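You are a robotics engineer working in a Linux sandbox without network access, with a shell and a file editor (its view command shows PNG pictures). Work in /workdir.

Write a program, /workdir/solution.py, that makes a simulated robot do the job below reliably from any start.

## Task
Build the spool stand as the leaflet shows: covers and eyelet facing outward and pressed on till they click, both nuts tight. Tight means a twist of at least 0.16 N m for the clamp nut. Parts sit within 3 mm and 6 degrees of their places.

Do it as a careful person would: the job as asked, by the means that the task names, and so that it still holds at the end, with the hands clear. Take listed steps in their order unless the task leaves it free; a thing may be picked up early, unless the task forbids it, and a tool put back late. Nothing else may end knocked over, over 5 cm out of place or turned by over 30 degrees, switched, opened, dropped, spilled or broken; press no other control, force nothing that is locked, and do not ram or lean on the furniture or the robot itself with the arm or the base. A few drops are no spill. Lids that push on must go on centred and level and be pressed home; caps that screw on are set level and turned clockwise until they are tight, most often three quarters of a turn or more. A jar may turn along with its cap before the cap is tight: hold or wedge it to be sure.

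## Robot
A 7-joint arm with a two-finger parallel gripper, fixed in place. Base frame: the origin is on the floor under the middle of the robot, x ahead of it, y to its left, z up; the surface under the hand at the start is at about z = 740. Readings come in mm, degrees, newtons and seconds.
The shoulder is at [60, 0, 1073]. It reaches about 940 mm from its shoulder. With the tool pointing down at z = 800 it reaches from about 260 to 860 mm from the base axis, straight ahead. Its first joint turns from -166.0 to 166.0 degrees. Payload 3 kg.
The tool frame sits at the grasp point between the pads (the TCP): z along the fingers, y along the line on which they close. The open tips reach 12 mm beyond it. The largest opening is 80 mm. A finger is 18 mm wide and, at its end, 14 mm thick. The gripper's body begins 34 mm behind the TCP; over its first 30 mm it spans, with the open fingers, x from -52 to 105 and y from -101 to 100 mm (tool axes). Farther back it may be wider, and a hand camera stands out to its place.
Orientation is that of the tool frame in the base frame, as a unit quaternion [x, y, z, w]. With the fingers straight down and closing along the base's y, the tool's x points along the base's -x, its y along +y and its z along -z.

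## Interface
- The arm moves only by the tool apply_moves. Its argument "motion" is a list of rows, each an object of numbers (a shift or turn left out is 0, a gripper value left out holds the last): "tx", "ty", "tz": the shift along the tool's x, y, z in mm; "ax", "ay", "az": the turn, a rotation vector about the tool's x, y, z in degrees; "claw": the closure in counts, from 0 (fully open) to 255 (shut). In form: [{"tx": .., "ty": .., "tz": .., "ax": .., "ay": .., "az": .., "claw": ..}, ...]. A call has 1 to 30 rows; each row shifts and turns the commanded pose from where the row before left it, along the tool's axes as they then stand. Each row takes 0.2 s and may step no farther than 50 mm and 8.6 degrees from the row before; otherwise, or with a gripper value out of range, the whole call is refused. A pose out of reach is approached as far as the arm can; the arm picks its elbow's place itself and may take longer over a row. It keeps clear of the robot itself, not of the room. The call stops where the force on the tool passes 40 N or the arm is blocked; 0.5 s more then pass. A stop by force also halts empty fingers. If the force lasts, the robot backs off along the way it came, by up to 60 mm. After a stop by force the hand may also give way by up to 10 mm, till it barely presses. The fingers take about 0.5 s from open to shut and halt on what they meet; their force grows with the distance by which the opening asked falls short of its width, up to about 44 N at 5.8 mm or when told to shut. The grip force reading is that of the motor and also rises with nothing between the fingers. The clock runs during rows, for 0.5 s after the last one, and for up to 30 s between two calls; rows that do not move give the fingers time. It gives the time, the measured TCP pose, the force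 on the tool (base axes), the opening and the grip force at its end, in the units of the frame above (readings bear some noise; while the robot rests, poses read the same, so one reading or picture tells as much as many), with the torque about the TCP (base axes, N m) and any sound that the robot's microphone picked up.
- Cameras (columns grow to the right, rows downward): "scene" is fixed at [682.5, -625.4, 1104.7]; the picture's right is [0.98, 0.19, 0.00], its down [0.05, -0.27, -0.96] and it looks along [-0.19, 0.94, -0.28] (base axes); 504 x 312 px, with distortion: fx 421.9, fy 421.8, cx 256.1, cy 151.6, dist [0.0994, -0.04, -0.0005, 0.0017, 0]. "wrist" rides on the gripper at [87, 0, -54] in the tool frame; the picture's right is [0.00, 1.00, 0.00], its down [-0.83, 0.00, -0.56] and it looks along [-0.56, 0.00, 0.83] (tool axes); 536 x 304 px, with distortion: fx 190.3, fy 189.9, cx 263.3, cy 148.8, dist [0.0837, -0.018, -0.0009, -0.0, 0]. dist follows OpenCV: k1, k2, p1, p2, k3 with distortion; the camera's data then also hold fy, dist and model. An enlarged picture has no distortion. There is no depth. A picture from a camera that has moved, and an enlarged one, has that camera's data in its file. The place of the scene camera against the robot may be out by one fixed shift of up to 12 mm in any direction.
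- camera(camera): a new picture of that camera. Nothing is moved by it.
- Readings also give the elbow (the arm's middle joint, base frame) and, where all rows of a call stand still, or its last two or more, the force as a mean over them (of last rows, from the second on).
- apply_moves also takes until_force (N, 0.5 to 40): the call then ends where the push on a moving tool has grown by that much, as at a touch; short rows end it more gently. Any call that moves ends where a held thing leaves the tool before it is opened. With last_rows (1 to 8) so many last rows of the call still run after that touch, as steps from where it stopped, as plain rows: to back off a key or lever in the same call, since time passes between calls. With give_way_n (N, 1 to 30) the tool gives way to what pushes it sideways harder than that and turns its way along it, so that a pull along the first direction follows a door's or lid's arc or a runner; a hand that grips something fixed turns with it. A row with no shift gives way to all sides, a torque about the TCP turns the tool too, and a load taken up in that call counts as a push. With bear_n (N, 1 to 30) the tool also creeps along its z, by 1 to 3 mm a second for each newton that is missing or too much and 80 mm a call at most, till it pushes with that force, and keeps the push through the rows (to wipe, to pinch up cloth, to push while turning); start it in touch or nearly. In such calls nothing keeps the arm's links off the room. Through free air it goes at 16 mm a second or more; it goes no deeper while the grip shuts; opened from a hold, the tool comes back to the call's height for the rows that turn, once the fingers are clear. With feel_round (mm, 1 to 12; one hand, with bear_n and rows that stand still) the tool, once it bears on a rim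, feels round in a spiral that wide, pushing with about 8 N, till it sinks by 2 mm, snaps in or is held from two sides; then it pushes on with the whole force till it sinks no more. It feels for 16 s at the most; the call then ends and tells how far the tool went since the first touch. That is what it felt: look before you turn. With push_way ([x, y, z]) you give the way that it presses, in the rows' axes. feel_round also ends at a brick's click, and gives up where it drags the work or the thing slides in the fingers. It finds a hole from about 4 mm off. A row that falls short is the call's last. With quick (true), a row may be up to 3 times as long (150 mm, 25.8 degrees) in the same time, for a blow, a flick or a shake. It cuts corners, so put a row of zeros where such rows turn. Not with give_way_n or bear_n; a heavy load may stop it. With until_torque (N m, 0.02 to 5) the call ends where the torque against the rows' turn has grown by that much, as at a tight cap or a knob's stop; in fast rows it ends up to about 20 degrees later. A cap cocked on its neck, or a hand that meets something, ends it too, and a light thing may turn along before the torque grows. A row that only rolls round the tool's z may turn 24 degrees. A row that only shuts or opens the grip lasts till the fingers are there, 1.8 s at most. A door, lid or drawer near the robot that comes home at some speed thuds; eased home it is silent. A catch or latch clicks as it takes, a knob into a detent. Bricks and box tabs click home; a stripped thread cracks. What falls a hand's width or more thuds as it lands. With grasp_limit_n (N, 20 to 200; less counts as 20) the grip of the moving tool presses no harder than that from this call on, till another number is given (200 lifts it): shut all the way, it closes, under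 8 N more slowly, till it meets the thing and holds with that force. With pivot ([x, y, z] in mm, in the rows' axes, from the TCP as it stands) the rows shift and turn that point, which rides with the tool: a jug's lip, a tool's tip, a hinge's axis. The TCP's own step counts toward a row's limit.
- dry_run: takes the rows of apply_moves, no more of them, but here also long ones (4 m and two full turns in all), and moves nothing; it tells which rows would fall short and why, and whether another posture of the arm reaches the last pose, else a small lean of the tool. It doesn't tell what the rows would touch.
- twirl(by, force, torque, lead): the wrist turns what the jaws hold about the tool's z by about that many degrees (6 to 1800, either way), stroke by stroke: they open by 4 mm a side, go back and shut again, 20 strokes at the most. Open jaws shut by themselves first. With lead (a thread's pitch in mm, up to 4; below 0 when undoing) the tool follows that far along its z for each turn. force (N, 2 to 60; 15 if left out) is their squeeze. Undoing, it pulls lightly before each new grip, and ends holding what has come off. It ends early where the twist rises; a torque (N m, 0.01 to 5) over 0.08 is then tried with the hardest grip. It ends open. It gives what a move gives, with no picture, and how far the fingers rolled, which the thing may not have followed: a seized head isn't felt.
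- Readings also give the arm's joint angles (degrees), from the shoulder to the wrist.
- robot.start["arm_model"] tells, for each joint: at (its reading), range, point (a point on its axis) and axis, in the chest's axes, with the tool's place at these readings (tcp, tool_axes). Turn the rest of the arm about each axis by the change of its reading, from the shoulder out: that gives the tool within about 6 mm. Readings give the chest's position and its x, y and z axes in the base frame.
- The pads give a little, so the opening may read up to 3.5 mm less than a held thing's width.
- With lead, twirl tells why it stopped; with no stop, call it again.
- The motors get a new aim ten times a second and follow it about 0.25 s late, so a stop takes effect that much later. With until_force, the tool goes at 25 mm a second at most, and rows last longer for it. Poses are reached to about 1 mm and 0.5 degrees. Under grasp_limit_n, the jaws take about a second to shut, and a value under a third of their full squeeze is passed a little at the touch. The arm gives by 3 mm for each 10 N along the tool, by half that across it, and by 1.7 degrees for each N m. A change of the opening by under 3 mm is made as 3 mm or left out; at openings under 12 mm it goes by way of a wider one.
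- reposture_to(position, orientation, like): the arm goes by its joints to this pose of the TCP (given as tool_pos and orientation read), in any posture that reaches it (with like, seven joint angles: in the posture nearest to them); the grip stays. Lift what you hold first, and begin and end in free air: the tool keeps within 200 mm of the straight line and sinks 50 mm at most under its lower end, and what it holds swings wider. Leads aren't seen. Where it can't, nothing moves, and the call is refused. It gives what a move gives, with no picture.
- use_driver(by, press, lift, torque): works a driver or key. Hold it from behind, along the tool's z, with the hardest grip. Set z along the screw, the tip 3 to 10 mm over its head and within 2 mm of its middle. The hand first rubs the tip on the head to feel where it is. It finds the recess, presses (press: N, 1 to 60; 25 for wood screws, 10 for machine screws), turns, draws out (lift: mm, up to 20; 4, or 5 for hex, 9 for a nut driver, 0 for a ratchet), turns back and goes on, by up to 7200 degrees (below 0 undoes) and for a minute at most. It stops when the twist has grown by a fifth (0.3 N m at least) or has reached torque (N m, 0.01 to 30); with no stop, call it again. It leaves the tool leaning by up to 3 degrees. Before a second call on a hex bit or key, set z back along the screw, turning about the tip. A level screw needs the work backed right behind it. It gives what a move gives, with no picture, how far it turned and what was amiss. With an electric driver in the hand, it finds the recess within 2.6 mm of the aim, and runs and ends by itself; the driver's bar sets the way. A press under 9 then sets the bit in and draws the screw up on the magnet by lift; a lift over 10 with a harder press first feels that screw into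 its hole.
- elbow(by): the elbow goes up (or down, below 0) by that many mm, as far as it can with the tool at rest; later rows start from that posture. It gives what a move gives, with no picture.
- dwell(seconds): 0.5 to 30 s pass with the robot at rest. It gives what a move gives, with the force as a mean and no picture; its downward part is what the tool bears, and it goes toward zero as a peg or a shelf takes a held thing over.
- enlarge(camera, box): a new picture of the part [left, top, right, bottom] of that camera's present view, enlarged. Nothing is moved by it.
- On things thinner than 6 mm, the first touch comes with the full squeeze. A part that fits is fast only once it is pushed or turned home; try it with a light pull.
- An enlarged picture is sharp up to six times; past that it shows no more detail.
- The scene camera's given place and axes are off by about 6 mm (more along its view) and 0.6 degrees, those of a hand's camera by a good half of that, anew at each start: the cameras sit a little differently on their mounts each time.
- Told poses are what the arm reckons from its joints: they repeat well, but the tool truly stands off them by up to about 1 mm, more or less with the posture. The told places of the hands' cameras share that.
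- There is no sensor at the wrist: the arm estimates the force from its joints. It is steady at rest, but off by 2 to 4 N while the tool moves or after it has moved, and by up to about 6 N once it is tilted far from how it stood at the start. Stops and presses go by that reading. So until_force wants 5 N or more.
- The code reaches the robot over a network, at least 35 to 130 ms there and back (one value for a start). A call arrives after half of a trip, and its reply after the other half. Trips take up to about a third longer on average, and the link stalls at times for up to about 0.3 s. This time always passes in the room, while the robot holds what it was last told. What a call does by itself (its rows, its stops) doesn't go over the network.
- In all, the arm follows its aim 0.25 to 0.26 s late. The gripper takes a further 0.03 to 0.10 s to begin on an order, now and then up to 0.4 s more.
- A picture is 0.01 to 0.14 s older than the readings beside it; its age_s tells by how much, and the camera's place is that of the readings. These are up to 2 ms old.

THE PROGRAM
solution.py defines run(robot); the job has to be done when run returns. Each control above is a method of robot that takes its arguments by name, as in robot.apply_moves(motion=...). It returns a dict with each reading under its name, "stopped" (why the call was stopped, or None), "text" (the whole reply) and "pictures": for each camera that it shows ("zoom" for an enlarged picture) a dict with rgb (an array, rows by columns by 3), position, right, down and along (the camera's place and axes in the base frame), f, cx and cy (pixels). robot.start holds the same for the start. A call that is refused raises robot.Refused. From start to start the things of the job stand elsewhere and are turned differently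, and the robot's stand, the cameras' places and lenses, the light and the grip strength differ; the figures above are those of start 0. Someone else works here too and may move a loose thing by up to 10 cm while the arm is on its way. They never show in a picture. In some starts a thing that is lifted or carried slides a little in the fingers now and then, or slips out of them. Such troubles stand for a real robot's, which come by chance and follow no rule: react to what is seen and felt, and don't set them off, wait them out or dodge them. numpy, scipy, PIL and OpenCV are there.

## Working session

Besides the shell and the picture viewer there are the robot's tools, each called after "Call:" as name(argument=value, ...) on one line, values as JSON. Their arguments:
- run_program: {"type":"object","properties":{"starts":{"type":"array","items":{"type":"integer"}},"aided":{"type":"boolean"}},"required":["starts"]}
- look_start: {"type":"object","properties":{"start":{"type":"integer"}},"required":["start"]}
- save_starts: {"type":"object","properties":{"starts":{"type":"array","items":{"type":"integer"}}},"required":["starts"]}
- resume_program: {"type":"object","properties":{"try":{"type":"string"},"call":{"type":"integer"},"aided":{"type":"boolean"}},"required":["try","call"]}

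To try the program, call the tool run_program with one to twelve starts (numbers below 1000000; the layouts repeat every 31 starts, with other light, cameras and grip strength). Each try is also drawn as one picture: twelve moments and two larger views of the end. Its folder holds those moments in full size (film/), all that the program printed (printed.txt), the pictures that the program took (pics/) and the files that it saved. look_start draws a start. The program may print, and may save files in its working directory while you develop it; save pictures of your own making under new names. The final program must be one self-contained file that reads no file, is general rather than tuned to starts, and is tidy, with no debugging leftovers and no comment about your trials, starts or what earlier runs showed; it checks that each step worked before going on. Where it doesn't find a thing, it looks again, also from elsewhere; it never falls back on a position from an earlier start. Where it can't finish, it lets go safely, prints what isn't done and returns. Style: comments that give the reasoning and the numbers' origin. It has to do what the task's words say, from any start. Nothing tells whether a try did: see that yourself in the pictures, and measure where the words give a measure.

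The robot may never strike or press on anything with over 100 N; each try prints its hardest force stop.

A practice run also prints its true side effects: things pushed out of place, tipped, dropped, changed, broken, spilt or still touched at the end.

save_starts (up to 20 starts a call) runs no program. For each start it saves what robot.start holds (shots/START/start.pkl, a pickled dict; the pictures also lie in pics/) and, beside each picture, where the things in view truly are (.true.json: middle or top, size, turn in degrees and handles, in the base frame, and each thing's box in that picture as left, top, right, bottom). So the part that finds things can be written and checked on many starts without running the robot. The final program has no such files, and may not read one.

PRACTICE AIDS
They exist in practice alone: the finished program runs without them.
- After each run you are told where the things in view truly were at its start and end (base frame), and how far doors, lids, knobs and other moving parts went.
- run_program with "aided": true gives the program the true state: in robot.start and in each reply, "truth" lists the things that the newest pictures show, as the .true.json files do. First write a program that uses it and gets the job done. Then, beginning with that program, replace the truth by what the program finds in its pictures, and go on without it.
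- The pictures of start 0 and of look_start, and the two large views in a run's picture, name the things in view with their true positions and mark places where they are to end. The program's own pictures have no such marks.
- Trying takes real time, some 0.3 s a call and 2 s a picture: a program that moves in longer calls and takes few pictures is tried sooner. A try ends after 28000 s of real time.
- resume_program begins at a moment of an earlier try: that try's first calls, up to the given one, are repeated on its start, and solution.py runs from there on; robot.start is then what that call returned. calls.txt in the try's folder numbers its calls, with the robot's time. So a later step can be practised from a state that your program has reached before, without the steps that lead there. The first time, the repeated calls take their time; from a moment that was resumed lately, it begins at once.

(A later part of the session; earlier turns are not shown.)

```bash
cd /workdir/dev; cat f_kinds.py g_plan.py
```

```text
from b_shapes import *  # build:drop


# ---------------------------------------------------------------- parts and ways to hold them

class Grasp:
    """The tool's pose in the part's frame, the width held, and the gap for each finger."""

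    def __init__(self, tool, width, gap, weakness=0.0, final=False):
        self.tool, self.width, self.gap = tool, width, gap
        self.weakness, self.final = weakness, final
        self.opening = min(80, round(width + 2 * gap, 1))
        self.intended, self.known = tool, True

    def fits(self, opening):
        """The pads give by up to 3.5 mm."""
        return -4 < opening - self.width < 2

    def slid(self, tool):
        """This grasp as it has turned out. Beyond 2.5 mm or 7 degrees the pads would be in the way."""
        off = inverse(self.intended) @ tool
        near = np.linalg.norm(off[:3, 3]) < 2.5 and np.linalg.norm(rotation_vector(off[:3, :3])) < 7
        grasp = Grasp(tool, self.width, self.gap, self.weakness, self.final and near)
        grasp.intended = self.intended
        return grasp


class Kind:
    """What the parts of one kind have in common.

    ups: the directions of the part that can be on top when it rests; the first is the usual one.
    grips: (axis, a point midway between the two faces, width, gap, mm2 of contact that do).
    finals: (axis, TCP, width, gap) of the grasps from above with which it is built in.
    rest: the height of the rest that the boards have for it.
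    holes: where both faces have one outline, the rims that only one shows, and the plate's middle.
    """

    def __init__(self, name, shape, count, ups, grips, finals, built_up=Y, round=False,
                 reversible=False, rest=0.0, holes=None):
        self.name, self.shape, self.count, self.ups = name, shape, count, [unit(u) for u in ups]
        self.grips, self.finals, self.built_up = grips, finals, built_up
        self.round, self.reversible, self.rest, self.holes = round, reversible, rest, holes

    def resting(self, up, yaw, place):
        """The pose of a part that has its own direction up on top, and its foot at place."""
        R = turn(Z, yaw) @ axes(x=Z if up[0] else X, z=up).T
        return pose(R, place - np.r_[(R @ self.shape.middle)[:2], (self.shape.hull @ up).min()])

    def twins(self, T):
        """The poses that can't be told from T. A round part on its side has its y on top."""
        poses = [T]
        if self.round and abs(T[2, 2]) > 0.7:
            poses = [T @ pose(turn(Z, a)) for a in range(0, 360, 15)]
        elif self.round:
            poses = [pose(axes(x=np.cross(Z, T[:3, 2]), z=T[:3, 2]), T[:3, 3])]
        if self.reversible:
            poses += [P @ turned(np.eye(4), turn(Y, 180), self.shape.middle) for P in poses]
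        return poses

    def patch_sides(self):
        """Ranges for the short and the long side of the patch that the part makes in a picture."""
        thin, wide, long = np.sort(np.ptp(self.shape.hull, axis=0))
        least = 3 if self.name == "bearing" else 3 + 0.5 * (wide if self.round else thin)
        return (least, 1.3 * wide + 8), (0.6 * long, 1.2 * long + 12)

    def grasps(self):
        found = [Grasp(pose(axes(y=axis, z=-self.built_up), point), width, gap, final=True)
                 for axis, point, width, gap in self.finals]
        found += [grasp for grip in self.grips for grasp in self._leaning(*grip)]
        return found + [Grasp(g.tool @ pose(turn(Z, 180)), g.width, g.gap, g.weakness, g.final)
                        for g in found]

    def _leaning(self, axis, middle, width, gap, enough):
        """For each lean about the closing line, the TCPs at which the pads get a good hold.

        Worked out on a raster of half millimetres across that line.
        """
        top = Y if axis is Z else Z
        plane = np.array([np.cross(axis, top), top])
        ticks = np.arange(-90, 91) / 2
        cells = np.dstack(np.meshgrid(ticks, ticks)).reshape(-1, 2)
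        points = middle + cells @ plane

        def solid(at):
            return (self.shape.distance(points + at * axis) < 0).astype(np.float32)

        def overlap(raster, outline, R):
            kernel = np.zeros((141, 141), np.float32)
            corners = np.array(outline) @ R[:, ::2].T @ plane.T
            cv2.fillConvexPoly(kernel, cv2.convexHull((corners * 2 + 70.5).astype(np.int32)), 1)
            return cv2.filter2D(raster.reshape(181, 181), -1, kernel,
                                borderType=cv2.BORDER_CONSTANT).ravel() / 4

        faces = [solid(s * (width / 2 - 0.35)) for s in (-1, 1)]
        blocked = np.max([solid(s * (width / 2 + d)) for s in (-1, 1)
                          for d in np.linspace(0.6, gap + FINGER, 6)], axis=0)
        pad = np.array([(s * x, z) for x, z in PAD_OUTLINE for s in (-1, 1)])
        path = np.vstack([pad + 1.1 * unit(pad), [(-11, -32), (11, -32)]])
        for angle in range(0, 360, 3):
            R = axes(y=axis, z=turn(axis, angle) @ -top)
            ups = [up for up in self.ups if abs(up @ axis) < 0.2 and -R[:, 2] @ up > 0.44]
            # Only a grasp that serves for two ways of resting needs a finely chosen lean.
            if not ups or len(ups) == 1 and angle % 15:
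                continue
            hold = np.minimum(*(overlap(face, pad, R) for face in faces)) / enough
            free = overlap(blocked, path, R) < 0.1
            free &= points @ R[:, 2] - (self.shape.hull @ R[:, 2]).min() < 31
            tips = np.array([points @ up + (pad @ R[:, ::2].T @ up).min()
                             - (self.shape.hull @ up).min() for up in ups])
            astray = np.linalg.norm(cells + 6 * plane @ R[:, 2], axis=1)
            merit = np.minimum(hold, 1) + 0.015 * tips.sum(0) - 0.001 * astray ** 2
            chosen = {np.where(ok, merit, -99).argmax() for floor in (-2.5, 1.3, 3)
                      if (ok := free & (hold > 0.45) & (tips.min(0) > floor)).any()}
            for i in sorted(chosen):
                yield Grasp(pose(R, points[i]), width, gap,
                            3 * max(0, 1 - hold[i]) + 0.8 * (gap < 2) + 10 / enough)


# The notch takes one finger with 1.2 mm to spare on each side. Nothing else on a cover can be
# gripped lengthwise, as a quarter turn about its length needs.
NOTCH = (8.6 + 57) / 2, 57 - 8.6, 1.3
KINDS = [
    Kind("rail", RAIL, 2, [Z, Y, (0, 0.13, -1)],
         [(X, (0, 6, 8), 60, 4, 70)]
         + [(X, (s * NOTCH[0], 29, 2.4), *NOTCH[1:], 30) for s in (-1, 1)]
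         + [(Y, (x, 12.05, 9), 23.7, 4, 70) for x in (-20, 0, 20)]
         + [(Y, (x, 30.05, 2.4), 35.3, 4, 50) for x in (-48, 48)],
         # A pad right over the notch, which is as wide as it is, would wedge in it.
         [(Z, (x, 27.5, 6.65), 13.3, 3.5) for x in (-6, 6)]),
    Kind("bearing", BEARING, 4, [Z, Y], [(X, (0, 0, 3.5), 21.8, 3, 34)],
         [(X, (0, 6.5, 7), 21.8, 2.5)], round=True, reversible=True, rest=3.5),
    Kind("cover", COVER, 2, [Z, Y, -Z],
         [(X, (s * NOTCH[0], 17, 2.5), *NOTCH[1:], 32) for s in (-1, 1)]
         + [(Y, (x, 17.65, 2.5), 35.3, 4, 60) for x in (-42, 42)],
         [(X, (s * NOTCH[0], 27, 2.5), *NOTCH[1:]) for s in (-1, 1)],
         rest=8, holes=(COVER_HOLES, 2.5)),
    Kind("bar", BAR, 1, [Z], [(Y, (0, 0, 4), 15.8, 4, 90)], [(Y, (0, 0, 13.4), 15.8, 4)],
         built_up=Z, reversible=True, rest=6),
    Kind("nut", NUT, 2, [Z, Y, -Z], [(X, (0, 0, 8), 23.5, 4, 45)], [(X, (0, 0, 16.4), 23.5, 4)],
         built_up=Z, round=True),
    Kind("guide", GUIDE, 1, [Z, Y, -Z, (1, 0.03, 0), (-1, 0.03, 0)],
         [(X, (0, 24, 5), 21.8, 4, 80), (X, (0, 45, 5), 23.8, 4, 42), (Y, (0, 28.6, 5), 56.6, 4, 42),
          (Z, (0, 28, 5), 9.8, 4, 90)],
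         [(X, (0, 48, 5), 23.8, 4), (Z, (0, 46, 5), 9.8, 4)], holes=(GUIDE_MOUTH, 5)),
    Kind("eyelet", EYELET, 1, [Z, Y, -Z], [(X, (0, 0, 11.5), 15.9, 3.5, 32)],
         [(X, (0, 6.3, 16.8), 15.9, 3)], round=True)]
from d_arm import *  # build:drop
from f_kinds import *  # build:drop


# ---------------------------------------------------------------- room to move, and regrasps

class Heights:
    """The height of everything on the table, in cells of 2 mm."""

    CORNER = np.array([-200, -800])

    def __init__(self, z=None):
        self.z = np.full((750, 1000), TABLE, np.float32) if z is None else z.copy()

    def cells(self, points):
        index = ((points[..., :2] - self.CORNER) / 2 + 0.5).astype(int)
        return np.clip(index[..., 0], 0, 749), np.clip(index[..., 1], 0, 999)

    def at(self, points):
        return self.z[self.cells(points)]

    def add(self, shape, T):
        for corners in shape.corners:
            corners = apply(T, corners)
            (i0, i1), (j0, j1) = self.cells(np.array([corners.min(0), corners.max(0)]))
            xy = np.moveaxis(np.mgrid[i0:i1 + 1, j0:j1 + 1], 0, 2) * 2 + self.CORNER
            rim, faces = ConvexHull(corners[:, :2]).equations, ConvexHull(corners).equations
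            faces = faces[faces[:, 2] > 0.2]
            top = (-(xy @ faces[:, :2].T + faces[:, 3]) / faces[:, 2]).min(2)
            top = np.where((xy @ rim[:, :2].T + rim[:, 2]).max(2) < 0.8, top, 0)
            patch = self.z[i0:i1 + 1, j0:j1 + 1]
            patch[:] = np.maximum(patch, np.minimum(top, corners[:, 2].max()))

    def widened(self, cells):
        disc = cv2.getStructuringElement(cv2.MORPH_ELLIPSE, (2 * cells + 1,) * 2)
        return Heights(cv2.dilate(self.z, disc))

    def gaps(self, poses, points):
        """For each pose, the least height of its points over what lies under them."""
        least = [np.zeros(0)]
        for i in range(0, len(poses), 200):
            some = poses[i:i + 200]
            placed = points @ some[:, :3, :3].transpose(0, 2, 1) + some[:, None, :3, 3]
            least.append((placed[..., 2] - self.at(placed)).min(1))
        return np.concatenate(least)


def stand_off(tool):
    """Where the tool waits over a grasp: far enough back to look and to turn."""
    return shifted(tool, -18 * tool[..., :3, 2] + 27 * Z)


class Planner:
    """Finds the cheapest chain of picks and set-downs that ends with a part built in.

    The hand is too bulky to turn a part through a right angle at one lean, so such a part is
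    picked up leaning one way, stood up leaning the other way, and taken anew from above.
    """

    def __init__(self, reach, heights, rests, boards):
        self.reach, self.heights, self.boards = reach, heights, boards
        cluttered = Heights(np.maximum(heights.z, rests.z))
        # The tips may come within 2 mm of things, the hand's body within 6 mm. When a part is
        # taken from its rest, they have to reach in where that rest may be.
        self.near, self.near_rests, self.wide = heights.widened(1), cluttered.widened(1), cluttered.widened(3)
        self.spots = {}

    def hand_cost(self, tools, slack=0.0):
        """Grows as the hand's body comes near things and the arm near its limits.

        It is dear to pass under 3 mm over anything, and out of the question under 1 mm less slack.
        """
        strain = np.maximum(self.reach.strain(tools), self.reach.strain(
            np.array([stand_off(T) for T in tools]).reshape(-1, 4, 4)))
        gap = np.where(strain < 1.2 + 0.03 * slack, 99.0, -99)
        if len(tools):
            lowest = np.argsort(HAND_POINTS @ tools[0, 2, :3])
            for some in np.split(HAND_POINTS[lowest], [30]):
                ok = gap > 1 - slack
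                gap[ok] = np.minimum(gap[ok], self.wide.gaps(tools[ok], some))
        cost = (3 * strain ** 2 + 60 * np.maximum(strain - 1, 0)
                + 3 * np.exp(1 - np.maximum(gap, 0) / 3) + 5 * np.maximum(3 - gap, 0))
        return np.where(gap > 1 - slack, cost, np.inf)

    def cost(self, poses, grasp, slack=0.0, risk=None):
        """The same for a grasp on a part at each of the poses, the fingers included.

        risk: what it costs to reach in where a rest may be, if that is allowed at all.
        """
        tools = poses @ grasp.tool
        cost = np.where(tools[:, 2, 2] < -0.42, grasp.weakness + 0.5 * (1 + tools[:, 2, 2]), np.inf)
        ok = np.isfinite(cost)
        cost[ok] += self.hand_cost(tools[ok], slack)
        ok = np.isfinite(cost)
        tips = fingers(round(grasp.opening)).points
        gap = self.near_rests.gaps(tools[ok], tips)
        if risk is not None:
            cost[ok] += risk * (gap < 0)
            gap = self.near.gaps(tools[ok], tips)
        cost[ok] += np.where(gap > -0.3 - 0.4 * slack,
                             np.exp(0.7 - np.maximum(gap, -1)) + 10 * np.maximum(0.7 - gap, 0), np.inf)
        return cost

    def placements(self, kind, k):
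        """Poses on free parts of the boards for the k-th way of resting, and their costs.

        Most lie near an edge, where the camera or the box behind it can hang below the board.
        """
        if (kind, k) not in self.spots:
            up, rng = kind.ups[k], np.random.default_rng(k)
            places = rng.uniform(-1, 1, (9000, 2)) * (130, 150)
            for i, half in enumerate((130, 150)):
                places[i::3, i] = np.sign(places[i::3, i]) * (half - rng.uniform(8, 40, 3000))
            rests = np.array([kind.resting(up, a, BOARD_THICK * Z) for a in range(0, 360, 10)])
            poses = rests[rng.integers(0, len(rests), len(places))]
            poses[:, :2, 3] += places
            # The part may overhang, if the middle 60 % of its feet and 8 mm round them don't.
            rest = kind.resting(up, 0, np.zeros(3))
            points = apply(rest, np.vstack([kind.shape.hull, kind.shape.points[::4]]))
            feet = 0.6 * points[points[:, 2] < 1]
            feet = apply(inverse(rest), box(*np.sort(feet, axis=0)[[0, -1], :2].T, (0,)))
            outermost = abs(feet @ poses[:, :2, :3].transpose(0, 2, 1) + poses[:, None, :2, 3]).max(1)
            poses = np.vstack([board @ poses[(outermost < (122, 142)).all(1)] for board in self.boards])
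            shadow = apply(inverse(rest), np.vstack([points[::4] * (0.5, 0.5, 0), points * (1, 1, 0)]))
            for some in np.split(shadow, [12]):
                poses = poses[self.wide.gaps(poses, some) > -1]
            far = np.linalg.norm(poses[:, :2, 3] - self.reach.shoulder[:2], axis=1)
            keep = np.argsort(abs(far - 560) + rng.uniform(0, 400, len(far)))[:1500]
            self.spots[kind, k] = poses[keep], 1 + (abs(far[keep] - 560) / 250) ** 2
        return self.spots[kind, k]

    def plan(self, kind, T, goals, shunned=(), held=None):
        """The cost, the pose to take the part in, the grasp, and where to set it down.

        With no place to set it down, it is to be built in. goals: the poses that count as that.
        shunned: grasps that have failed. held: the grasp, if the part is in the hand already.
        """
        grasps, twins = kind.grasps + [held] * bool(held), np.array(kind.twins(T))
        if held:
            picks = np.array([[0 if g is held else np.inf] for g in grasps])
        else:
            raised = apply(T, kind.shape.hull)[:, 2].min() - TABLE - BOARD_THICK
            risk = 0 if 0 < kind.rest < 2 * raised else 4
            picks = np.array([self.cost(twins, g, risk=risk) + 3 * shunned.count(g) for g in grasps])
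        first = picks.min(1)
        # With the camera on the inner side, the part hides the place that it goes to.
        togo = np.array([self.hand_cost(goals @ g.tool).min() + 1.0 * (g.tool[2, 0] < -0.5)
                         if g.final else np.inf for g in grasps])
        if np.isinf(togo).all():
            raise Setback(f"no room for the hand at the {kind.name}'s seat")
        onward, best, tables = [None] * len(grasps), (np.inf,), {}
        for depth in range(4):
            i = (first + togo).argmin()
            if first[i] + togo[i] + 2 * depth < best[0]:
                best = (first[i] + togo[i] + 2 * depth, twins[picks[i].argmin()], grasps[i], onward[i])
            if best[0] < 5 + 6 * depth or depth == 3 or np.isinf(first).all():
                break
            before = togo.copy()
            for k, up in enumerate(kind.ups):
                suits = [j for j, g in enumerate(grasps) if -g.tool[:3, 2] @ up > 0.42]
                leads_on = [j for j in suits if np.isfinite(before[j])]
                if not leads_on or k > 1 and T[2, :3] @ up < 0.5:
                    continue
                poses, value = self.placements(kind, k)
                for j in suits:
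                    if (k, j) not in tables:
                        tables[k, j] = self.cost(poses, grasps[j])
                value = value + np.min([tables[k, j] + before[j] for j in leads_on], axis=0)
                for j in suits:
                    total = tables[k, j] + value
                    if len(total) and total.min() < togo[j]:
                        togo[j], onward[j] = total.min(), poses[total.argmin()]
        if len(best) > 1:
            return best
        if held:
            return np.inf, T, held, self.any_spot(kind, held)
        return self.any_way(kind, twins, picks)

    def any_way(self, kind, twins, picks):
        """Where no chain is seen to the end: a pick that at least gets the part into the open."""
        for i in np.argsort(picks.min(1))[:np.isfinite(picks.min(1)).sum()][:6]:
            try:
                return np.inf, twins[picks[i].argmin()], kind.grasps[i], self.any_spot(kind, kind.grasps[i])
            except Setback:
                continue
        raise Setback(f"no way to take the {kind.name}")

    def any_spot(self, kind, held):
        """The easiest way to set a held part down, if need be a few mm short of the board."""
        spots = [self.placements(kind, k) for k, up in enumerate(kind.ups) if -held.tool[:3, 2] @ up > 0.42]
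        for lift in (0, 2, 4, 7, 11) if spots else ():
            poses = np.vstack([poses for poses, _ in spots]) + np.outer(np.r_[lift * Z, 0], (0, 0, 0, 1))
            cost = self.cost(poses, held) + np.concatenate([value for _, value in spots])
            if np.isfinite(cost).any():
                return poses[cost.argmin()]
        raise Setback(f"no place to set the {kind.name} down")
```

```bash
cd /workdir/dev; cat h_cell.py
```

```text
from e_find import *  # build:drop
from g_plan import *  # build:drop


# ---------------------------------------------------------------- the table, as far as it is known

class Part:
    """A part and its last known pose. seat: its pose on the base, once it is built in."""

    def __init__(self, kind, T, views=()):
        self.kind, self.shape, self.pose, self.views = kind, kind.shape, T, list(views)
        self.seat, self.shunned = None, []

    @property
    def middle(self):
        return apply(self.pose, self.shape.middle)


class Cell:
    """Knows where things are, looks at them with the hand's camera, and gets about among them."""

    def __init__(self, robot):
        self.robot, self.arm = robot, Arm(robot)
        picture = robot.start["pictures"]["wrist"]
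        self.lens = picture["f"], np.array([picture["cx"], picture["cy"]]), picture["dist"]
        self.frame = np.array(picture["rgb"].shape[1::-1], float)
        self.camera = inverse(self.arm.pose) @ View(picture).told
        self.mount, self.grey = np.eye(4), None
        self.boards, self.base, self.leaflet, self.parts = [], None, None, []
        self.fixed, self.rests = Heights(), Heights()
        self.held = self.grasp = None
        self.surveyed = self.bumped = False
        self.last_seen = {}    # by kind, where a part was before it went missing
        self.phantoms = []    # places where a part seemed to be, but wasn't found from close by

    # ---- pictures

    def picture(self, middle, half_width):
        half = self.frame / self.frame[0] * np.clip(half_width, self.frame[0] / 12, self.frame[0] / 2)
        middle = np.clip(middle, half, self.frame - half)
        corners = np.clip(np.r_[middle - half, middle + half], 0, np.tile(self.frame, 2))
        reply = self.robot.enlarge(camera="wrist", box=corners.tolist())
        view = View(reply["pictures"]["zoom"], self.mount)
        view.add_screen(fingers(round(self.arm.opening)), self.arm.pose, 1.2 if self.parts else 4)
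        return view

    def close_up(self, points, border=6):
        """An enlarged picture that takes in the points and some mm round them."""
        f, centre, (k1, k2, *_) = self.lens
        local = apply(inverse(self.arm.pose @ self.camera @ self.mount), points)
        depth = np.maximum(local[:, 2:], 20)
        rays = np.clip(local[:, :2] / depth, -1.4, 1.4)
        square = (rays ** 2).sum(1, keepdims=True)
        pixels = np.clip(centre + f * rays * (1 + k1 * square + k2 * square ** 2), 0, self.frame)
        half = np.ptp(pixels, axis=0) / 2 + border * f / depth.mean()
        return self.picture((pixels.min(0) + pixels.max(0)) / 2,
                            (half * self.frame[0] / self.frame).max())

    def overview(self, tiles=True):
        """The whole picture, and the part of it above the fingers at twice the size."""
        views = [self.picture(self.frame / 2, self.frame[0] / 2)]
        spots = box((0.34, 0.66), (0.25, 0.53), (0,))[:, :2] if tiles else []
        return views + [self.picture(self.frame * spot, self.frame[0] / 4) for spot in spots]

    def look_down_on(self, point, height):
        """Puts the camera over the point, the fingers out of the way on its far side, if it can."""
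        azimuth, heights = heading(point - self.arm.reach.shoulder), self.heights().widened(8)
        for back, side in itertools.product(range(0, 300, 40), (0, 40, -40)):
            R = upright(azimuth + side) @ turn(Y, 14)
            T = pose(R, np.r_[point[:2], TABLE + height] - (back - 20) * turn(Z, azimuth) @ X)
            if self.arm.reach.strain(T)[0] < 0.7 and self.room([T], heights) > 15:
                self.travel(T, None if self.held else 80)
                return True
        return False

    # ---- room

    def heights(self, without=None):
        heights = Heights(self.fixed.z)
        if self.base is not None:
            heights.add(BASE, self.base)
        for part in self.parts:
            if part not in (without, self.held):
                heights.add(part.shape, part.pose)
        return heights

    def screens(self, subject=None):
        """The things that may hide a part or the base."""
        things = [(p.shape, p.pose, 0.7) for p in self.parts if p is not subject]
        if subject is None:
            return [t for t in things if np.linalg.norm(t[1][:3, 3] - self.base[:3, 3]) < 250]
        things = [t for t in things if np.linalg.norm(t[1][:3, 3] - subject.middle) < 160]
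        return things + [(BASE, self.base, 0.3)]

    def room(self, tools, heights):
        points = [HAND_POINTS, fingers(round(self.arm.opening)).points]
        if self.held:
            points.append(apply(inverse(self.grasp.tool), self.held.shape.points))
        return heights.gaps(np.array(tools), np.vstack(points)).min()

    def travel(self, goal, opening=None):
        """Goes to goal by the lowest way that is free, so that a part that slips can't fall far."""
        arm, heights = self.arm, self.heights().widened(5)
        if opening is not None and abs(opening - arm.opening) > 1:
            arm.jaws(opening)
        ways = itertools.product((0, 15, 30, 50, 80, 120, 170, 240), (0, 60, 130, 220))
        for rise, bow in sorted(ways, key=lambda w: w[0] + 0.3 * w[1]):
            low = min(arm.place[2], goal[2, 3]) + rise
            start, end = (shifted(T, max(0, low - T[2, 3]) * Z) for T in (arm.pose, goal))
            path = [start] + arm.sweep(start, end, bow)
            spare = arm.reach.posture(np.array(path))[0]
            if (self.room(path, heights) > 10 and spare.max() < 410
                    and spare.min() > min(5, spare[0] - 1)):
                break
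        else:
            raise Setback("no free way")
        # A stop takes effect 0.25 s late, so the way down ends at a pace that can't hit hard.
        path += [shifted(goal, up * Z) for up in (24, 16, 8, 0) if up < end[2, 3] - goal[2, 3] + 1]
        self.move(path, still=1)
        if np.linalg.norm(arm.place - goal[:3, 3]) > 6:
            raise Setback("the arm fell short")

    def move(self, poses, **options):
        done = self.arm.follow(poses, **options)
        self.carry()
        if not done:
            self.bumped = "force" in self.arm.reply["stopped"]
            raise Setback(self.arm.reply["stopped"])

    def carry(self):
        if self.held:
            self.held.pose = self.arm.pose @ inverse(self.grasp.tool)

    # ---- the first look round

    def survey(self):
        """Finds the boards, the base, the leaflet and the parts, and how the camera sits."""
        self.mount, self.parts = np.eye(4), []
        views = self.find_furniture()
        self.find_mount(views)
        self.fixed = Heights()
        for board in self.boards:
            self.fixed.add(BOARD, board)
        self.mark_leaflet(views)
        self.mark_clutter(views, "cloth")
        places = [T[:3, 3] + out * level(T[:3, 3]) for out in (0, 110, -110) for T in self.boards]
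        close = []
        for i, place in enumerate(places + [self.base[:3, 3]]):
            fresh = self.glance(place, 230, views)
            views, close = fresh[:1] + views, close + fresh
            if i > 0 and len(self.parts) == sum(k.count for k in KINDS):
                break
        for view, part in itertools.product(close, self.parts):
            if not part.kind.rest:
                view.add_screen(part.shape, part.pose, 3)
        for board in self.boards:
            self.mark_clutter(close, "wood", board)
        self.surveyed = True

    def find_furniture(self):
        """Swings round at the start's height till the boards and the base between them are seen."""
        scene = View(self.robot.start["pictures"]["scene"])
        wood = np.argwhere(colour_mask(scene, "wood", table_colour([scene])))[:, ::-1]
        wood = scene.on_plane(wood, TABLE)
        wood = wood[np.linalg.norm(wood[:, :2], axis=1) < 1000]
        ahead = heading(wood.mean(0) if len(wood) else self.arm.place)
        views = []
        for aside in (-25, 5, 35, 65, -55):
            azimuth = ahead + aside
            self.travel(pose(upright(azimuth) @ turn(Y, 14), turn(Z, azimuth) @ (570, 0, TABLE + 295)))
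            views += self.overview(tiles=False)
            if len(views) >= 3:
                self.grey = table_colour(views)
                self.boards = find_boards(views, self.grey)
                if len(self.boards) == 2:
                    base, quality = find_base(views, np.mean(self.boards, axis=0)[:3, 3])
                    LOG('base', ahead, base[:3, 3].round(), round(quality, 2))  # build:dev
                    if quality > 0.3:
                        self.base = base
                        self.mark_leaflet(views)
                        return views
        raise Setback("the boards and the base weren't found")

    def mark_leaflet(self, views):
        middle = np.mean(self.boards, axis=0)[:3, 3]
        out = level(np.cross(Z, self.boards[0][:3, 3] - self.boards[1][:3, 3]))
        out *= np.sign(out @ middle)
        self.leaflet, quality = find_leaflet(views, middle + 190 * out, heading(out) - 90)
        LOG('leaflet', self.leaflet[:3, 3].round(), round(quality, 2))  # build:dev
        # Its sheet has a thickness, and its foot a lip.
        for forward in (0, 4):
            self.fixed.add(LEAFLET, self.leaflet @ pose(p=-forward * Y))

    def find_mount(self, views):
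        """Turns the wrist over the base: what seems to swing round shows how the camera sits."""
        toward = level(self.base[:3, 3] - self.arm.reach.shoulder)
        close = []
        for spin in (-100, -20, 60, 140, 175):
            T = pose(upright(heading(toward) + spin), self.base[:3, 3] + 125 * Z)
            T = shifted(T, -55 * toward)
            if self.arm.reach.strain(T)[0] < 1 and self.room([T], self.heights().widened(10)) > 10:
                self.travel(T, 80)
                close.append(self.close_up(apply(self.base, BASE.hull), 10))
        if len(close) < 3:
            raise Setback("no room to look round the base")
        mount, base = rough_mount(close, self.base)
        for view in views:
            view.pose = view.told @ mount
        things = [[BASE, base]] + [[BOARD, fit(BOARD, T, views, LEVEL, (8, 5, 3))[0]] for T in self.boards]
        mount = calibrate(close + views, things, mount)
        LOG('mount', mount[:3, 3].round(2), rotation_vector(mount[:3, :3]).round(2), 'base', things[0][1][:3, 3].round(1), round(heading(things[0][1][:, 0]), 1), [round(match(BASE, things[0][1], [v]), 2) for v in close])  # build:dev
        if np.median([match(BASE, things[0][1], [view]) for view in close]) < 0.5:
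            raise Setback("the pictures of the base don't agree")
        self.mount, (base, *self.boards) = mount, (T for _, T in things)
        self.base = base_way_round(base, close)

    def mark_clutter(self, views, colour, board=None):
        """Raises the map under cloth, or where a board shows no wood: there it has rests."""
        points = box(np.arange(-200, 1300, 2), np.arange(-800, 1200, 2), (TABLE + BOARD_THICK,))
        if board is not None:
            points = apply(board, grid((122, 142), 1.4)) + BOARD_THICK * Z
        seen, coloured = np.zeros((2, len(points)))
        for view in views:
            pixels = view.project(points).round().astype(int)
            inside = view.inside(pixels)
            at = pixels[inside, 1], pixels[inside, 0]
            seen[inside] += view.open[at]
            coloured[inside] += colour_mask(view, colour, self.grey)[at]
        marks = Heights(np.zeros_like(self.fixed.z))
        marks.z[marks.cells(points[(seen > 0) & ((coloured > 0.5 * seen) == (board is None))])] = 1
        marks.z = cv2.morphologyEx(marks.z, cv2.MORPH_OPEN, np.ones((3, 3) if board is not None else (7, 7)))
        if board is None:
            self.fixed.z = np.maximum(self.fixed.z, marks.widened(5).z * (TABLE + 100))
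        else:
            self.rests.z = np.maximum(self.rests.z, marks.z * (TABLE + BOARD_THICK + FIXTURE))

    def ground(self, points):
        """The height of the table, board or base plate under the points; near an edge, the lower."""
        z = np.full(len(points), TABLE)
        plates = [(self.base, (82, 97), PLATE)] + [(T, (127, 147), BOARD_THICK) for T in self.boards]
        for T, half, top in plates:
            z[(abs(apply(inverse(T), points)[:, :2]) < half).all(1)] = TABLE + top
        return z

    def find_parts(self, kind, fresh, earlier=(), doubt=0.0):
        """Adds the parts of a kind that the fresh pictures show and that aren't known yet."""
        # At first all parts are on the boards or near them. One that has fallen may roll far.
        tried, found, reach = [], [], 600 if self.surveyed else 330
        missing = kind.count - sum(p.kind is kind for p in self.parts)
        seeds = blobs(fresh, kind.name, self.grey, TABLE + 16, *kind.patch_sides()) if missing else []
        if missing and self.surveyed and kind.name == "bearing":
            # One that has fallen may stand on its edge, and then shows no blue from above.
            seeds += [(seed, view) for seed, view in
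                      blobs(fresh[1:], "steel", self.grey, TABLE + 16, (5, 28), (15, 36))
                      if self.rests.at(seed) == TABLE]
        for seed, view in seeds:
            known = [(p.shape, p.pose, 4) for p in self.parts] + [(LEAFLET, self.leaflet, 8)]
            if kind.name == "nut" and not self.surveyed:
                known.append((BASE, self.base, 6))
            if (any(np.linalg.norm(seed - other) < 6 + 0.4 * kind.shape.radius for other in tried)
                    or any(shape.hides(apply(inverse(T), view.eye), apply(inverse(T), [seed]), grow)[0]
                           for shape, T, grow in known)
                    or min(np.linalg.norm(seed - T[:3, 3]) for T in self.boards) > reach):
                continue
            tried.append(seed)
            near = self.close_up(circle(seed, kind.shape.radius, 12), 10)
            others = [v for v in seeing(earlier, seed, 0) if np.linalg.norm(v.eye - near.eye) > 80]
            screens = self.screens(Part(kind, pose(p=seed)))
            T, merit = recognise(kind, seed, near, others[:3], self.grey, self.ground, screens)
            LOG(' seed', kind.name, seed[:2].round(), round(merit, 2), None if T is None else (apply(T, kind.shape.middle).round(1), T[2, :3].round(2)))  # build:dev
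            merit -= 0.15 * sum(np.linalg.norm(seed - place) < 20 for place in self.phantoms)
            # Black and white are no sure signs, so more is asked of nuts and covers.
            if merit > {"nut": 0.7, "cover": 0.55}.get(kind.name, 0.47) - doubt:
                found.append((merit, Part(kind, T, [near])))
        for _, part in sorted(found, key=lambda f: -f[0]):
            if missing and all(np.linalg.norm(part.middle - p.middle) > 10 for p in self.parts):
                self.parts.append(part)
                missing -= 1

    # ---- looking again

    def locate(self, part, span=5):
        """Corrects a loose part's pose from where the hand is; False if it isn't within span."""
        view = self.close_up(apply(part.pose, part.shape.hull), span + 3)
        kind, screens = part.kind, self.screens(part)
        T, quality = fit_resting(kind, part.pose, [view], screens, span, 0.3 if span <= 5 else 1.5)
        if part.views and span <= 5:
            both = fit_resting(kind, T, [view] + part.views, screens, 1.5, 0.3)[0]
            # The newest picture has the last word, since the arm's errors change with its posture.
            both, agreed = fit(part.shape, both, [view], (1, 1, 0.1, 0.05, 0.05, 1), (0.7, 0.5), screens)
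            if agreed > quality - 0.06:
                T = both
        T, quality = bed(kind, right_way_round(kind, T, view, screens), view, self.ground, screens)
        KEEP('locate', view, kind=part.kind.name, T=part.pose, found=T, tool=self.arm.pose, opening=self.arm.opening, grey=self.grey)  # build:dev
        SHOW('locate', view, [(part.shape, T)], screens)  # build:dev
        if kind.name in COLOURS:
            quality *= 0.45 + 0.55 * colour_share(kind, T, view, self.grey)
        LOG('  locate', part.kind.name, span, round(quality, 2), (apply(T, part.shape.middle) - part.middle).round(1), apply(T, part.shape.middle).round(1), T[2, :3].round(2))  # build:dev
        if quality < (0.42 if span <= 5 else 0.55):
            return False
        part.pose, part.views = kind.twins(T)[0], [view] + part.views[-1:] * (span <= 5)
        return True

    def forget(self, part):
        """Strikes off a part that isn't where it was taken to be; the search for it starts there."""
        self.parts.remove(part)
        self.last_seen[part.kind] = part.middle
        if part is self.held:
            self.held = self.grasp = None

    def place_base(self, T):
        self.base = T
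        for part in self.parts:
            if part.seat is not None:
                part.pose = T @ part.seat

    def locate_base(self, around):
        """Corrects the base's pose from where the hand is, and returns the picture."""
        view = self.close_up(circle(around, 70, 8), 0)
        flat = pose(turn(Z, heading(self.base[:, 0])), (*self.base[:2, 3], TABLE))
        start = scan(BASE, [flat], grid(6, 0.75), [view], 0.75)[0]
        T, quality = best_fit(BASE, [flat, start], [view], (2, 2, 0.3, 0.1, 0.1, 1.5),
                              (2, 1.5, 1, 0.7, 0.5), self.screens())
        LOG('  base', round(quality, 2), (T[:3, 3] - self.base[:3, 3]).round(2), rotation_vector(T[:3, :3] @ self.base[:3, :3].T).round(2), round(T[2, 3], 2))  # build:dev
        if quality < 0.35:
            SHOW('nobase', view, [(BASE, T)], self.screens())  # build:dev
            self.find_base_again()
            raise Setback("the base wasn't where it had been")
        self.place_base(T)
        return view

    def find_base_again(self):
        self.move([shifted(self.arm.pose, 40 * Z)])
        self.look_down_on(self.base[:3, 3], 230)
        views = self.overview(tiles=False)
        T, quality = find_base(views, self.base[:3, 3])
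        LOG('  base again', round(quality, 2), T[:3, 3].round(), heading(T[:, 0]))  # build:dev
        if quality > 0.25:
            self.place_base(T if T[:3, 0] @ self.base[:3, 0] > 0 else T @ pose(turn(Z, 180)))

    def glance(self, place, height=190, earlier=(), doubt=0.0):
        """Looks down on a place and brings the list of parts up to date. Returns the pictures."""
        if not self.look_down_on(place, height):
            return []
        fresh = self.overview()
        for part in list(self.parts):
            if part.seat is None and part is not self.held and self.is_gone(part, fresh):
                LOG('  gone', part.kind.name)  # build:dev
                self.forget(part)
        for kind in KINDS:
            self.find_parts(kind, fresh, earlier, doubt)
        return fresh

    def search(self, kind):
        """Looks over the table, first where one was last seen, till all parts of a kind are known.

        A part that is still missing after a round is accepted on a poorer likeness.
        """
        point = self.last_seen.pop(kind, self.base[:3, 3])
        middles = sorted((T[:3, 3] for T in self.boards + [self.base]),
                         key=lambda p: np.linalg.norm(p - point))
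        around = [point + far * turn(Z, a) @ level(point)
                  for far, count in ((90, 3), (240, 6)) for a in range(0, 360, 360 // count)]
        ends = [p + out * level(p) for p in middles for out in (120, -120)]
        earlier = []
        for doubt, places in ((0, [point] + around[:3] + middles + around[3:]), (0.13, [point] + ends)):
            for place in places:
                earlier += self.glance(place, 190, earlier, doubt)[:1]
                if sum(p.kind is kind for p in self.parts) == kind.count:
                    return
        self.phantoms = []

    def is_gone(self, part, views):
        """Whether one of the pictures gives a clear sight of the part's place, and it is empty."""
        for view in seeing(views, part.middle, 0):
            edges = view.visible_edges(part.shape, part.pose, self.screens(part))[0]
            if (view.inside(view.project(apply(part.pose, part.shape.hull))).all()
                    and len(edges) > 0.3 * len(part.shape.points)
                    and view.scale(part.middle) * part.shape.radius > 12):
                return colour_share(part.kind, part.pose, view, self.grey) < 0.3
        return False
```

```bash
cd /workdir/dev; cat i_hand.py k_run.py z_dev.py
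```

```text
from h_cell import *  # build:drop


# ---------------------------------------------------------------- picking up and setting down

GIVE = 0.4    # mm by which the arm gives for each newton, measured by pressing on a board


class Hand(Cell):
    """Takes parts, carries them and sets them down, and gets out again when that goes wrong."""

    def __init__(self, robot):
        super().__init__(robot)
        self.way_out = []    # the places that lead out of the tight place the fingers are in
        self.push = 0

    def planner(self, part=None):
        return Planner(self.arm.reach, self.heights(part), self.rests, self.boards)

    # ---- careful moves

    def approach(self, goal, way, legs):
        """Comes to goal along way, halting at these distances before it.

        Joints that keep turning one way lag evenly, so each leg makes up for the one before.
        """
        self.way_out.insert(0, self.arm.place)
        for left in legs:
            self.move([shifted(goal, -left * way)], step=4, until_force=9)

    def creep(self, goal, way, limit, step=1.2, slack=np.inf):
        """Goes along way to goal, or till the push reaches limit. Returns how far is left.

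        The force is only read at rest, since it is off by up to 4 N while the arm moves.
        A push from the side shifts the aim, so that a part in a bore isn't strained. A part
        that bears on a rim with more than slack to go is rubbed round in widening circles.
        """
        arm, aim = self.arm, goal[:3, 3].copy()
        arm.nudge(0.5 * way, still=3)
        zero, push, radii = arm.force, 0, [0.7, 1.0, 1.3, 1.7, 2.2]
        for _ in range(50):
            left = (aim - arm.place) @ way
            miss = aim - arm.place - left * way
            if left > slack and push > 2.8 and radii:
                LOG('   wiggle', round(left, 1), round(push, 1))  # build:dev
                self.rub(way, radii.pop(0), max(0, push - 3.5) * 0.25)
            elif left < 0.3 or push > limit:
                break
            else:
                arm.nudge(min(step, left + 0.3) * way + 0.3 * miss, still=3)
            self.check_hold()
            push = (zero - arm.force) @ way
            aside = arm.force - zero + push * way
            if np.linalg.norm(aside) > 1.8:
                aim += 0.07 * aside
            TRACE('   .', round((aim - arm.place) @ way, 1), miss.round(1), round(push, 1), aside.round(1))  # build:dev
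        self.carry()
        self.push = push
        return (aim - arm.place) @ way

    def rub(self, way, radius, back=0.0):
        arm = self.arm
        ring = circle((0, 0, 0), radius, 10) @ axes(x=np.cross(way, arm.pose[:3, 1]), z=way).T
        arm.follow([shifted(arm.pose, p - back * way) for p in [0 * way, *ring, ring[0], 0 * way]],
                   still=3)

    def ease(self, way):
        """Takes off all but 1 N of the push. Across the tool the arm gives half as much."""
        if self.push > 1.5:
            give = GIVE * (0.5 + 0.5 * abs(way @ self.arm.pose[:3, 2]))
            self.arm.nudge(-way * (self.push - 1) * give, still=1)
        self.carry()

    def get_out(self):
        """Goes back the way it came, giving up a leg on which something holds it."""
        for place in self.way_out:
            self.arm.nudge(place - self.arm.place, step=5, until_force=12)
        self.way_out = []
        self.carry()

    # ---- holding

    def check_hold(self):
        if self.held and not self.grasp.fits(self.arm.opening):
            raise Setback(f"the {self.held.kind.name} has slipped")

    def pick(self, part, T, grasp):
        """Takes a part as it lies at T, unless a last look shows that it needs a new plan."""
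        arm = self.arm
        self.travel(stand_off(T @ grasp.tool), min(80, grasp.opening + 14))
        if not (self.locate(part) or self.locate(part, 22)):
            self.phantoms.append(part.middle)
            return self.forget(part)
        part.pose = min(part.kind.twins(part.pose), key=lambda P: swing(P, T))
        if np.linalg.norm(part.middle - apply(T, part.shape.middle)) > 5 or swing(part.pose, T) > 12:
            return
        if part.kind.round and abs(T[2, 2]) > 0.7:
            spin = signed_angle(part.pose[:3, 0], T[:3, 0], part.pose[:3, 2])
            part.pose = part.pose @ pose(turn(Z, spin))
        if np.isinf(self.planner(part).cost(part.pose[None], grasp, slack=1.5, risk=0)[0]):
            return
        tool = part.pose @ grasp.tool
        part.views = []
        part.shunned.append(grasp)
        self.move([shifted(tool, 8 * Z - 18 * tool[:3, 2])], step=8, opening=grasp.opening)
        self.approach(tool, tool[:3, 2], (19, 15, 11, 5, 0))
        if np.linalg.norm(arm.place - tool[:3, 3]) > 1.3:
            self.move([tool], step=4, until_force=9)
        if np.linalg.norm(arm.place - tool[:3, 3]) > 1.8:
            raise Setback(f"the fingers met something at the {part.kind.name}")
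        slip = inverse(tool) @ arm.pose
        arm.jaws(0)
        LOG('  grip', round(arm.opening - grasp.width, 1), arm.reply['grasp_force'], slip[:3, 3].round(2), rotation_vector(slip[:3, :3]).round(1), arm.force, arm.joints)  # build:dev
        if not grasp.fits(arm.opening):
            arm.jaws(max(grasp.opening, arm.opening + 5))
            # After two misses the part is looked for anew, and a likeness here counts for less.
            if len(part.shunned) > 1:
                self.phantoms.append(part.middle)
                self.forget(part)
            raise Setback(f"the fingers missed the {part.kind.name}")
        # The pads set the part square and midway between them; the rest of the error stays.
        slip = pose(turn(Y, rotation_vector(slip[:3, :3])[1]), slip[:3, 3] * (1, 0, 1))
        self.held, self.grasp = part, grasp.slid(grasp.tool @ slip)
        self.way_out = []
        part.shunned.pop()
        self.move([shifted(arm.pose, 10 * Z)], step=4)
        self.move([shifted(arm.pose, 20 * Z)], still=1)
        self.check_hold()

    def inspect(self):
        """Finds how the held part really lies in the fingers."""
        self.check_hold()
        part, tool = self.held, self.arm.pose
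        view = self.close_up(apply(part.pose, part.shape.hull), 7)
        view.screens += [s for s in self.screens(part) if s[0] is not BASE and s[1][2, 3] < tool[2, 3]
                         and np.linalg.norm(s[1][:3, 3] - tool[:3, 3]) < 90]
        KEEP('inspect', view, kind=part.kind.name, T=part.pose, tool=tool, opening=self.arm.opening)  # build:dev
        T, quality = in_fingers(part.shape, part.pose, tool, view)
        SHOW('inspect', view, [(part.shape, T)])  # build:dev
        if quality < 0.3:
            self.grasp.known = False
            raise Setback(f"can't make out the {part.kind.name} in the hand")
        self.grasp = self.grasp.slid(inverse(right_way_round(part.kind, T, view)) @ tool)
        self.carry()

    def let_go(self):
        """Opens just enough, waits for a round part to stop rocking, and draws the fingers back."""
        arm, opening = self.arm, self.grasp.opening
        self.carry()
        self.held = self.grasp = None
        arm.send([{"claw": arm.counts(opening)}] + [{"tz": 0}] * 5)
        back = arm.place - 20 * arm.pose[:3, 2]
        self.way_out = [back, back + 25 * Z]
        self.get_out()

    def put_down(self, target):
        part = self.held
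        self.travel(shifted(target @ self.grasp.tool, 28 * Z))
        self.inspect()
        if np.isinf(self.planner(part).cost(target[None], self.grasp, slack=1.5)[0]):
            LOG('  spot no longer suits')  # build:dev
            return
        tool = target @ self.grasp.tool
        self.approach(tool, -Z, (8, 2.5))
        self.creep(shifted(tool, -4 * Z), -Z, 2, 0.9)
        self.ease(-Z)
        LOG('  put', (part.pose[:3, 3] - target[:3, 3]).round(2), rotation_vector(part.pose[:3, :3] @ target[:3, :3].T).round(1), self.arm.joints)  # build:dev
        self.let_go()
        part.pose = shifted(target, (part.pose[:3, 3] - target[:3, 3]) * (1, 1, 0))

    def put_away(self):
        """Lowers the held part onto a board by feel, however it lies in the fingers."""
        part, meant = self.held, self.grasp.slid(self.grasp.intended)
        tool = self.planner(part).any_spot(part.kind, meant) @ meant.tool
        # A part that has swung round between the pads hangs lower by up to half its length.
        self.travel(shifted(tool, (15 + part.shape.radius) * Z))
        self.grasp.width = self.arm.opening + 1
        self.creep(shifted(tool, -1 * Z), -Z, 2, 1 + part.shape.radius / 50)
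        self.ease(-Z)
        self.let_go()
        self.forget(part)

    def fetch(self, kind, goals):
        """Ends holding a part of the kind in a way that lets it be built in at one of the goals."""
        if self.held and not (self.held.kind is kind and self.grasp.known):
            self.put_away()
        part = self.held
        for _ in range(12):
            if part not in self.parts:
                if kind in self.last_seen or not self.loose(kind):
                    self.search(kind)
                if not self.loose(kind):
                    raise Setback(f"no {kind.name} in sight")
                part = min(self.loose(kind), key=lambda p: np.linalg.norm(p.middle - goals[0][:3, 3])
                           + 500 * len(p.shunned))
            try:
                cost, T, grasp, onward = self.planner(part).plan(kind, part.pose, goals, part.shunned,
                                                                 self.grasp)
            except Setback:
                # The part may lie otherwise than it seemed to.
                if self.held:
                    self.grasp.known = False
                else:
                    self.forget(part)
                raise
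            LOG(' plan', kind.name, round(cost, 1), 'w', grasp.width, 'tcp', grasp.tool[:3, 3].round(1), 'z', grasp.tool[:3, 2].round(2), 'cam', (T @ grasp.tool)[2, 0].round(2), 'to', None if onward is None else (onward[:3, 3].round(), onward[2, :3].round()))  # build:dev
            if not self.held:
                self.pick(part, T, grasp)
            if self.held and onward is None:
                return part
            if self.held:
                self.put_down(onward)
        raise Setback(f"no good hold on the {kind.name}")

    def loose(self, kind):
        return [p for p in self.parts if p.kind is kind and p.seat is None]

    def recover(self):
        """After a setback: notes a part that has left the fingers, and gets them clear.

        If the hand was stopped by something, that may have been moved, so it looks there.
        """
        bumped, place = self.bumped, self.arm.place
        if self.held and self.arm.opening < 2:
            self.carry()
            self.forget(self.held)
        elif self.held and not self.grasp.fits(self.arm.opening):
            self.grasp.known = False
        elif not self.held and self.arm.opening > 2 and self.arm.reply["grasp_force"] > 5:
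            self.arm.jaws(self.arm.opening + 7)
        self.get_out()
        self.bumped = False
        if bumped and self.parts:
            self.glance(place)
from j_job import *  # build:drop


def run(robot):
    builder = Builder(robot)
    try:
        builder.build()
    except Exception as trouble:
        print(f"Giving up: {trouble}")
    builder.withdraw()
    left = [seat.kind.name for seat in builder.seats if not seat.done]
    print("Not built in: " + ", ".join(left) if left else "The spool stand is built.")
import pickle, time, base64, zlib
import numpy as np
np.set_printoptions(suppress=True, linewidth=200)
_LOG = []
_T = [0, time.time(), 0]
def LOG(*a):
    s = ' '.join(str(x) for x in a).replace('array', '').replace('np.float64', '')
    s = ' '.join(s.split()).replace('([', '[').replace('])', ']').replace('[ ', '[').replace(' ]', ']').replace(' ,', ',').replace('-0.,', '0,').replace('-0. ', '0 ').replace('-0.]', '0]').replace('.,', ',').replace('. ', ' ').replace('.]', ']').replace(',', '')
    try:
        with open('log.txt', 'a') as f: f.write(f'{_T[0]:.0f} #{_T[2]} {s}\n')
    except OSError: pass
def NOTE(r):
    _T[0] = r['t']
    extra = {k: v for k, v in r.items() if k not in ('stopped', 'text', 't', 'tool_pos', 'orientation', 'ft_force', 'wrist_torque', 'opening', 'grasp_force', 'joint angles', 'elbow', 'chest position', 'chest axes', 'arm_model', 'pictures', 'truth', 'mean force', "joints allow a turn about the tool's z of")}
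    extra = {k: v for k, v in extra.items() if not k.startswith('stopped') and 'its own' not in k and 'so far' not in k}
    st = r['stopped']
    if st and 'by as much as was asked' in st: st = None
    if st or extra: LOG('   !', st, extra or '', r['ft_force'])
class Counting:
    def __init__(s, robot): s.r = robot; s.start = robot.start; s.Refused = robot.Refused
    def __getattr__(s, n):
        f = getattr(s.r, n)
        def call(**k):
            _T[2] += 1
            r = f(**k)
            if n == 'enlarge' and r.get('truth'):
                L = [(t['name'].split()[-1], *(int(x) for x in t['centre']), int(t['yaw']), t['tilt']) for t in r['truth'] if 'yaw' in t and 'tilt' in t and 'centre' in t]
                with open('truth.txt', 'a') as o: o.write(f'{_T[2]} {L}\n')
            return r
        return call

def SHOW(tag, view, things, screens=()):
    import cv2
    im = (255 * (view.rgb / 255.) ** .6).astype(np.uint8)
    im = cv2.resize(im, None, fx=1.5, fy=1.5, interpolation=cv2.INTER_CUBIC)
    for k, (S, T) in enumerate(things):
        for p in view.visible_edges(S, T, screens)[1]:
            cv2.circle(im, tuple(np.round((p + .5) * 1.5 - .5).astype(int)), 1, [(255, 0, 0), (0, 255, 255), (255, 255, 0)][k % 3], -1)
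    cv2.imwrite(f'ov{_T[2]:04d}_{tag}.jpg', im[..., ::-1])
def KEEP(tag, view, **k):
    pic = dict(rgb=view.rgb, f=view.f, cx=view.centre[0], cy=view.centre[1], position=view.told[:3, 3], right=view.told[:3, 0], down=view.told[:3, 1], along=view.told[:3, 2])
    import cv2
    pic['rgb'] = cv2.imencode('.png', view.rgb)[1]
    with open('keep.pkl', 'ab') as f: pickle.dump(dict(tag=tag, call=_T[2], pic=pic, mount=np.linalg.inv(view.told) @ view.pose, **k), f)

def TRACE(*a):
    try:
        with open('trace.txt', 'a') as f: f.write(f'{_T[0]:.0f} #{_T[2]} ' + ' '.join(str(x) for x in a) + '\n')
    except OSError: pass
class Enough(Exception): pass
_START = [None]
def MARK(c, seat):
    k = c.seats.index(seat)
    if not c.held and not c.way_out:
        c.arm.send([{'tz': 0}])
        idx = {id(p): i for i, p in enumerate(c.parts)}
        S = dict(start=_START[0], mount=c.mount, grey=c.grey, boards=c.boards, base=c.base, leaflet=c.leaflet, parts=[(p.kind.name, p.pose, p.seat) for p in c.parts],
                 seats=[(idx.get(id(s.part)), s.done) for s in c.seats], last_seen={k.name: v for k, v in c.last_seen.items()}, fixed=c.fixed.z.astype(np.float16), rests=c.rests.z.astype(np.float16), camera=c.camera, lens=c.lens, frame=c.frame, call=_T[2])
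        open(f'state_{_T[2]}.bin', 'wb').write(zlib.compress(pickle.dumps(S)))
    LOG('STEP', k, seat.kind.name, round(time.time() - _T[1]))
    if k >= LAST: raise Enough
```

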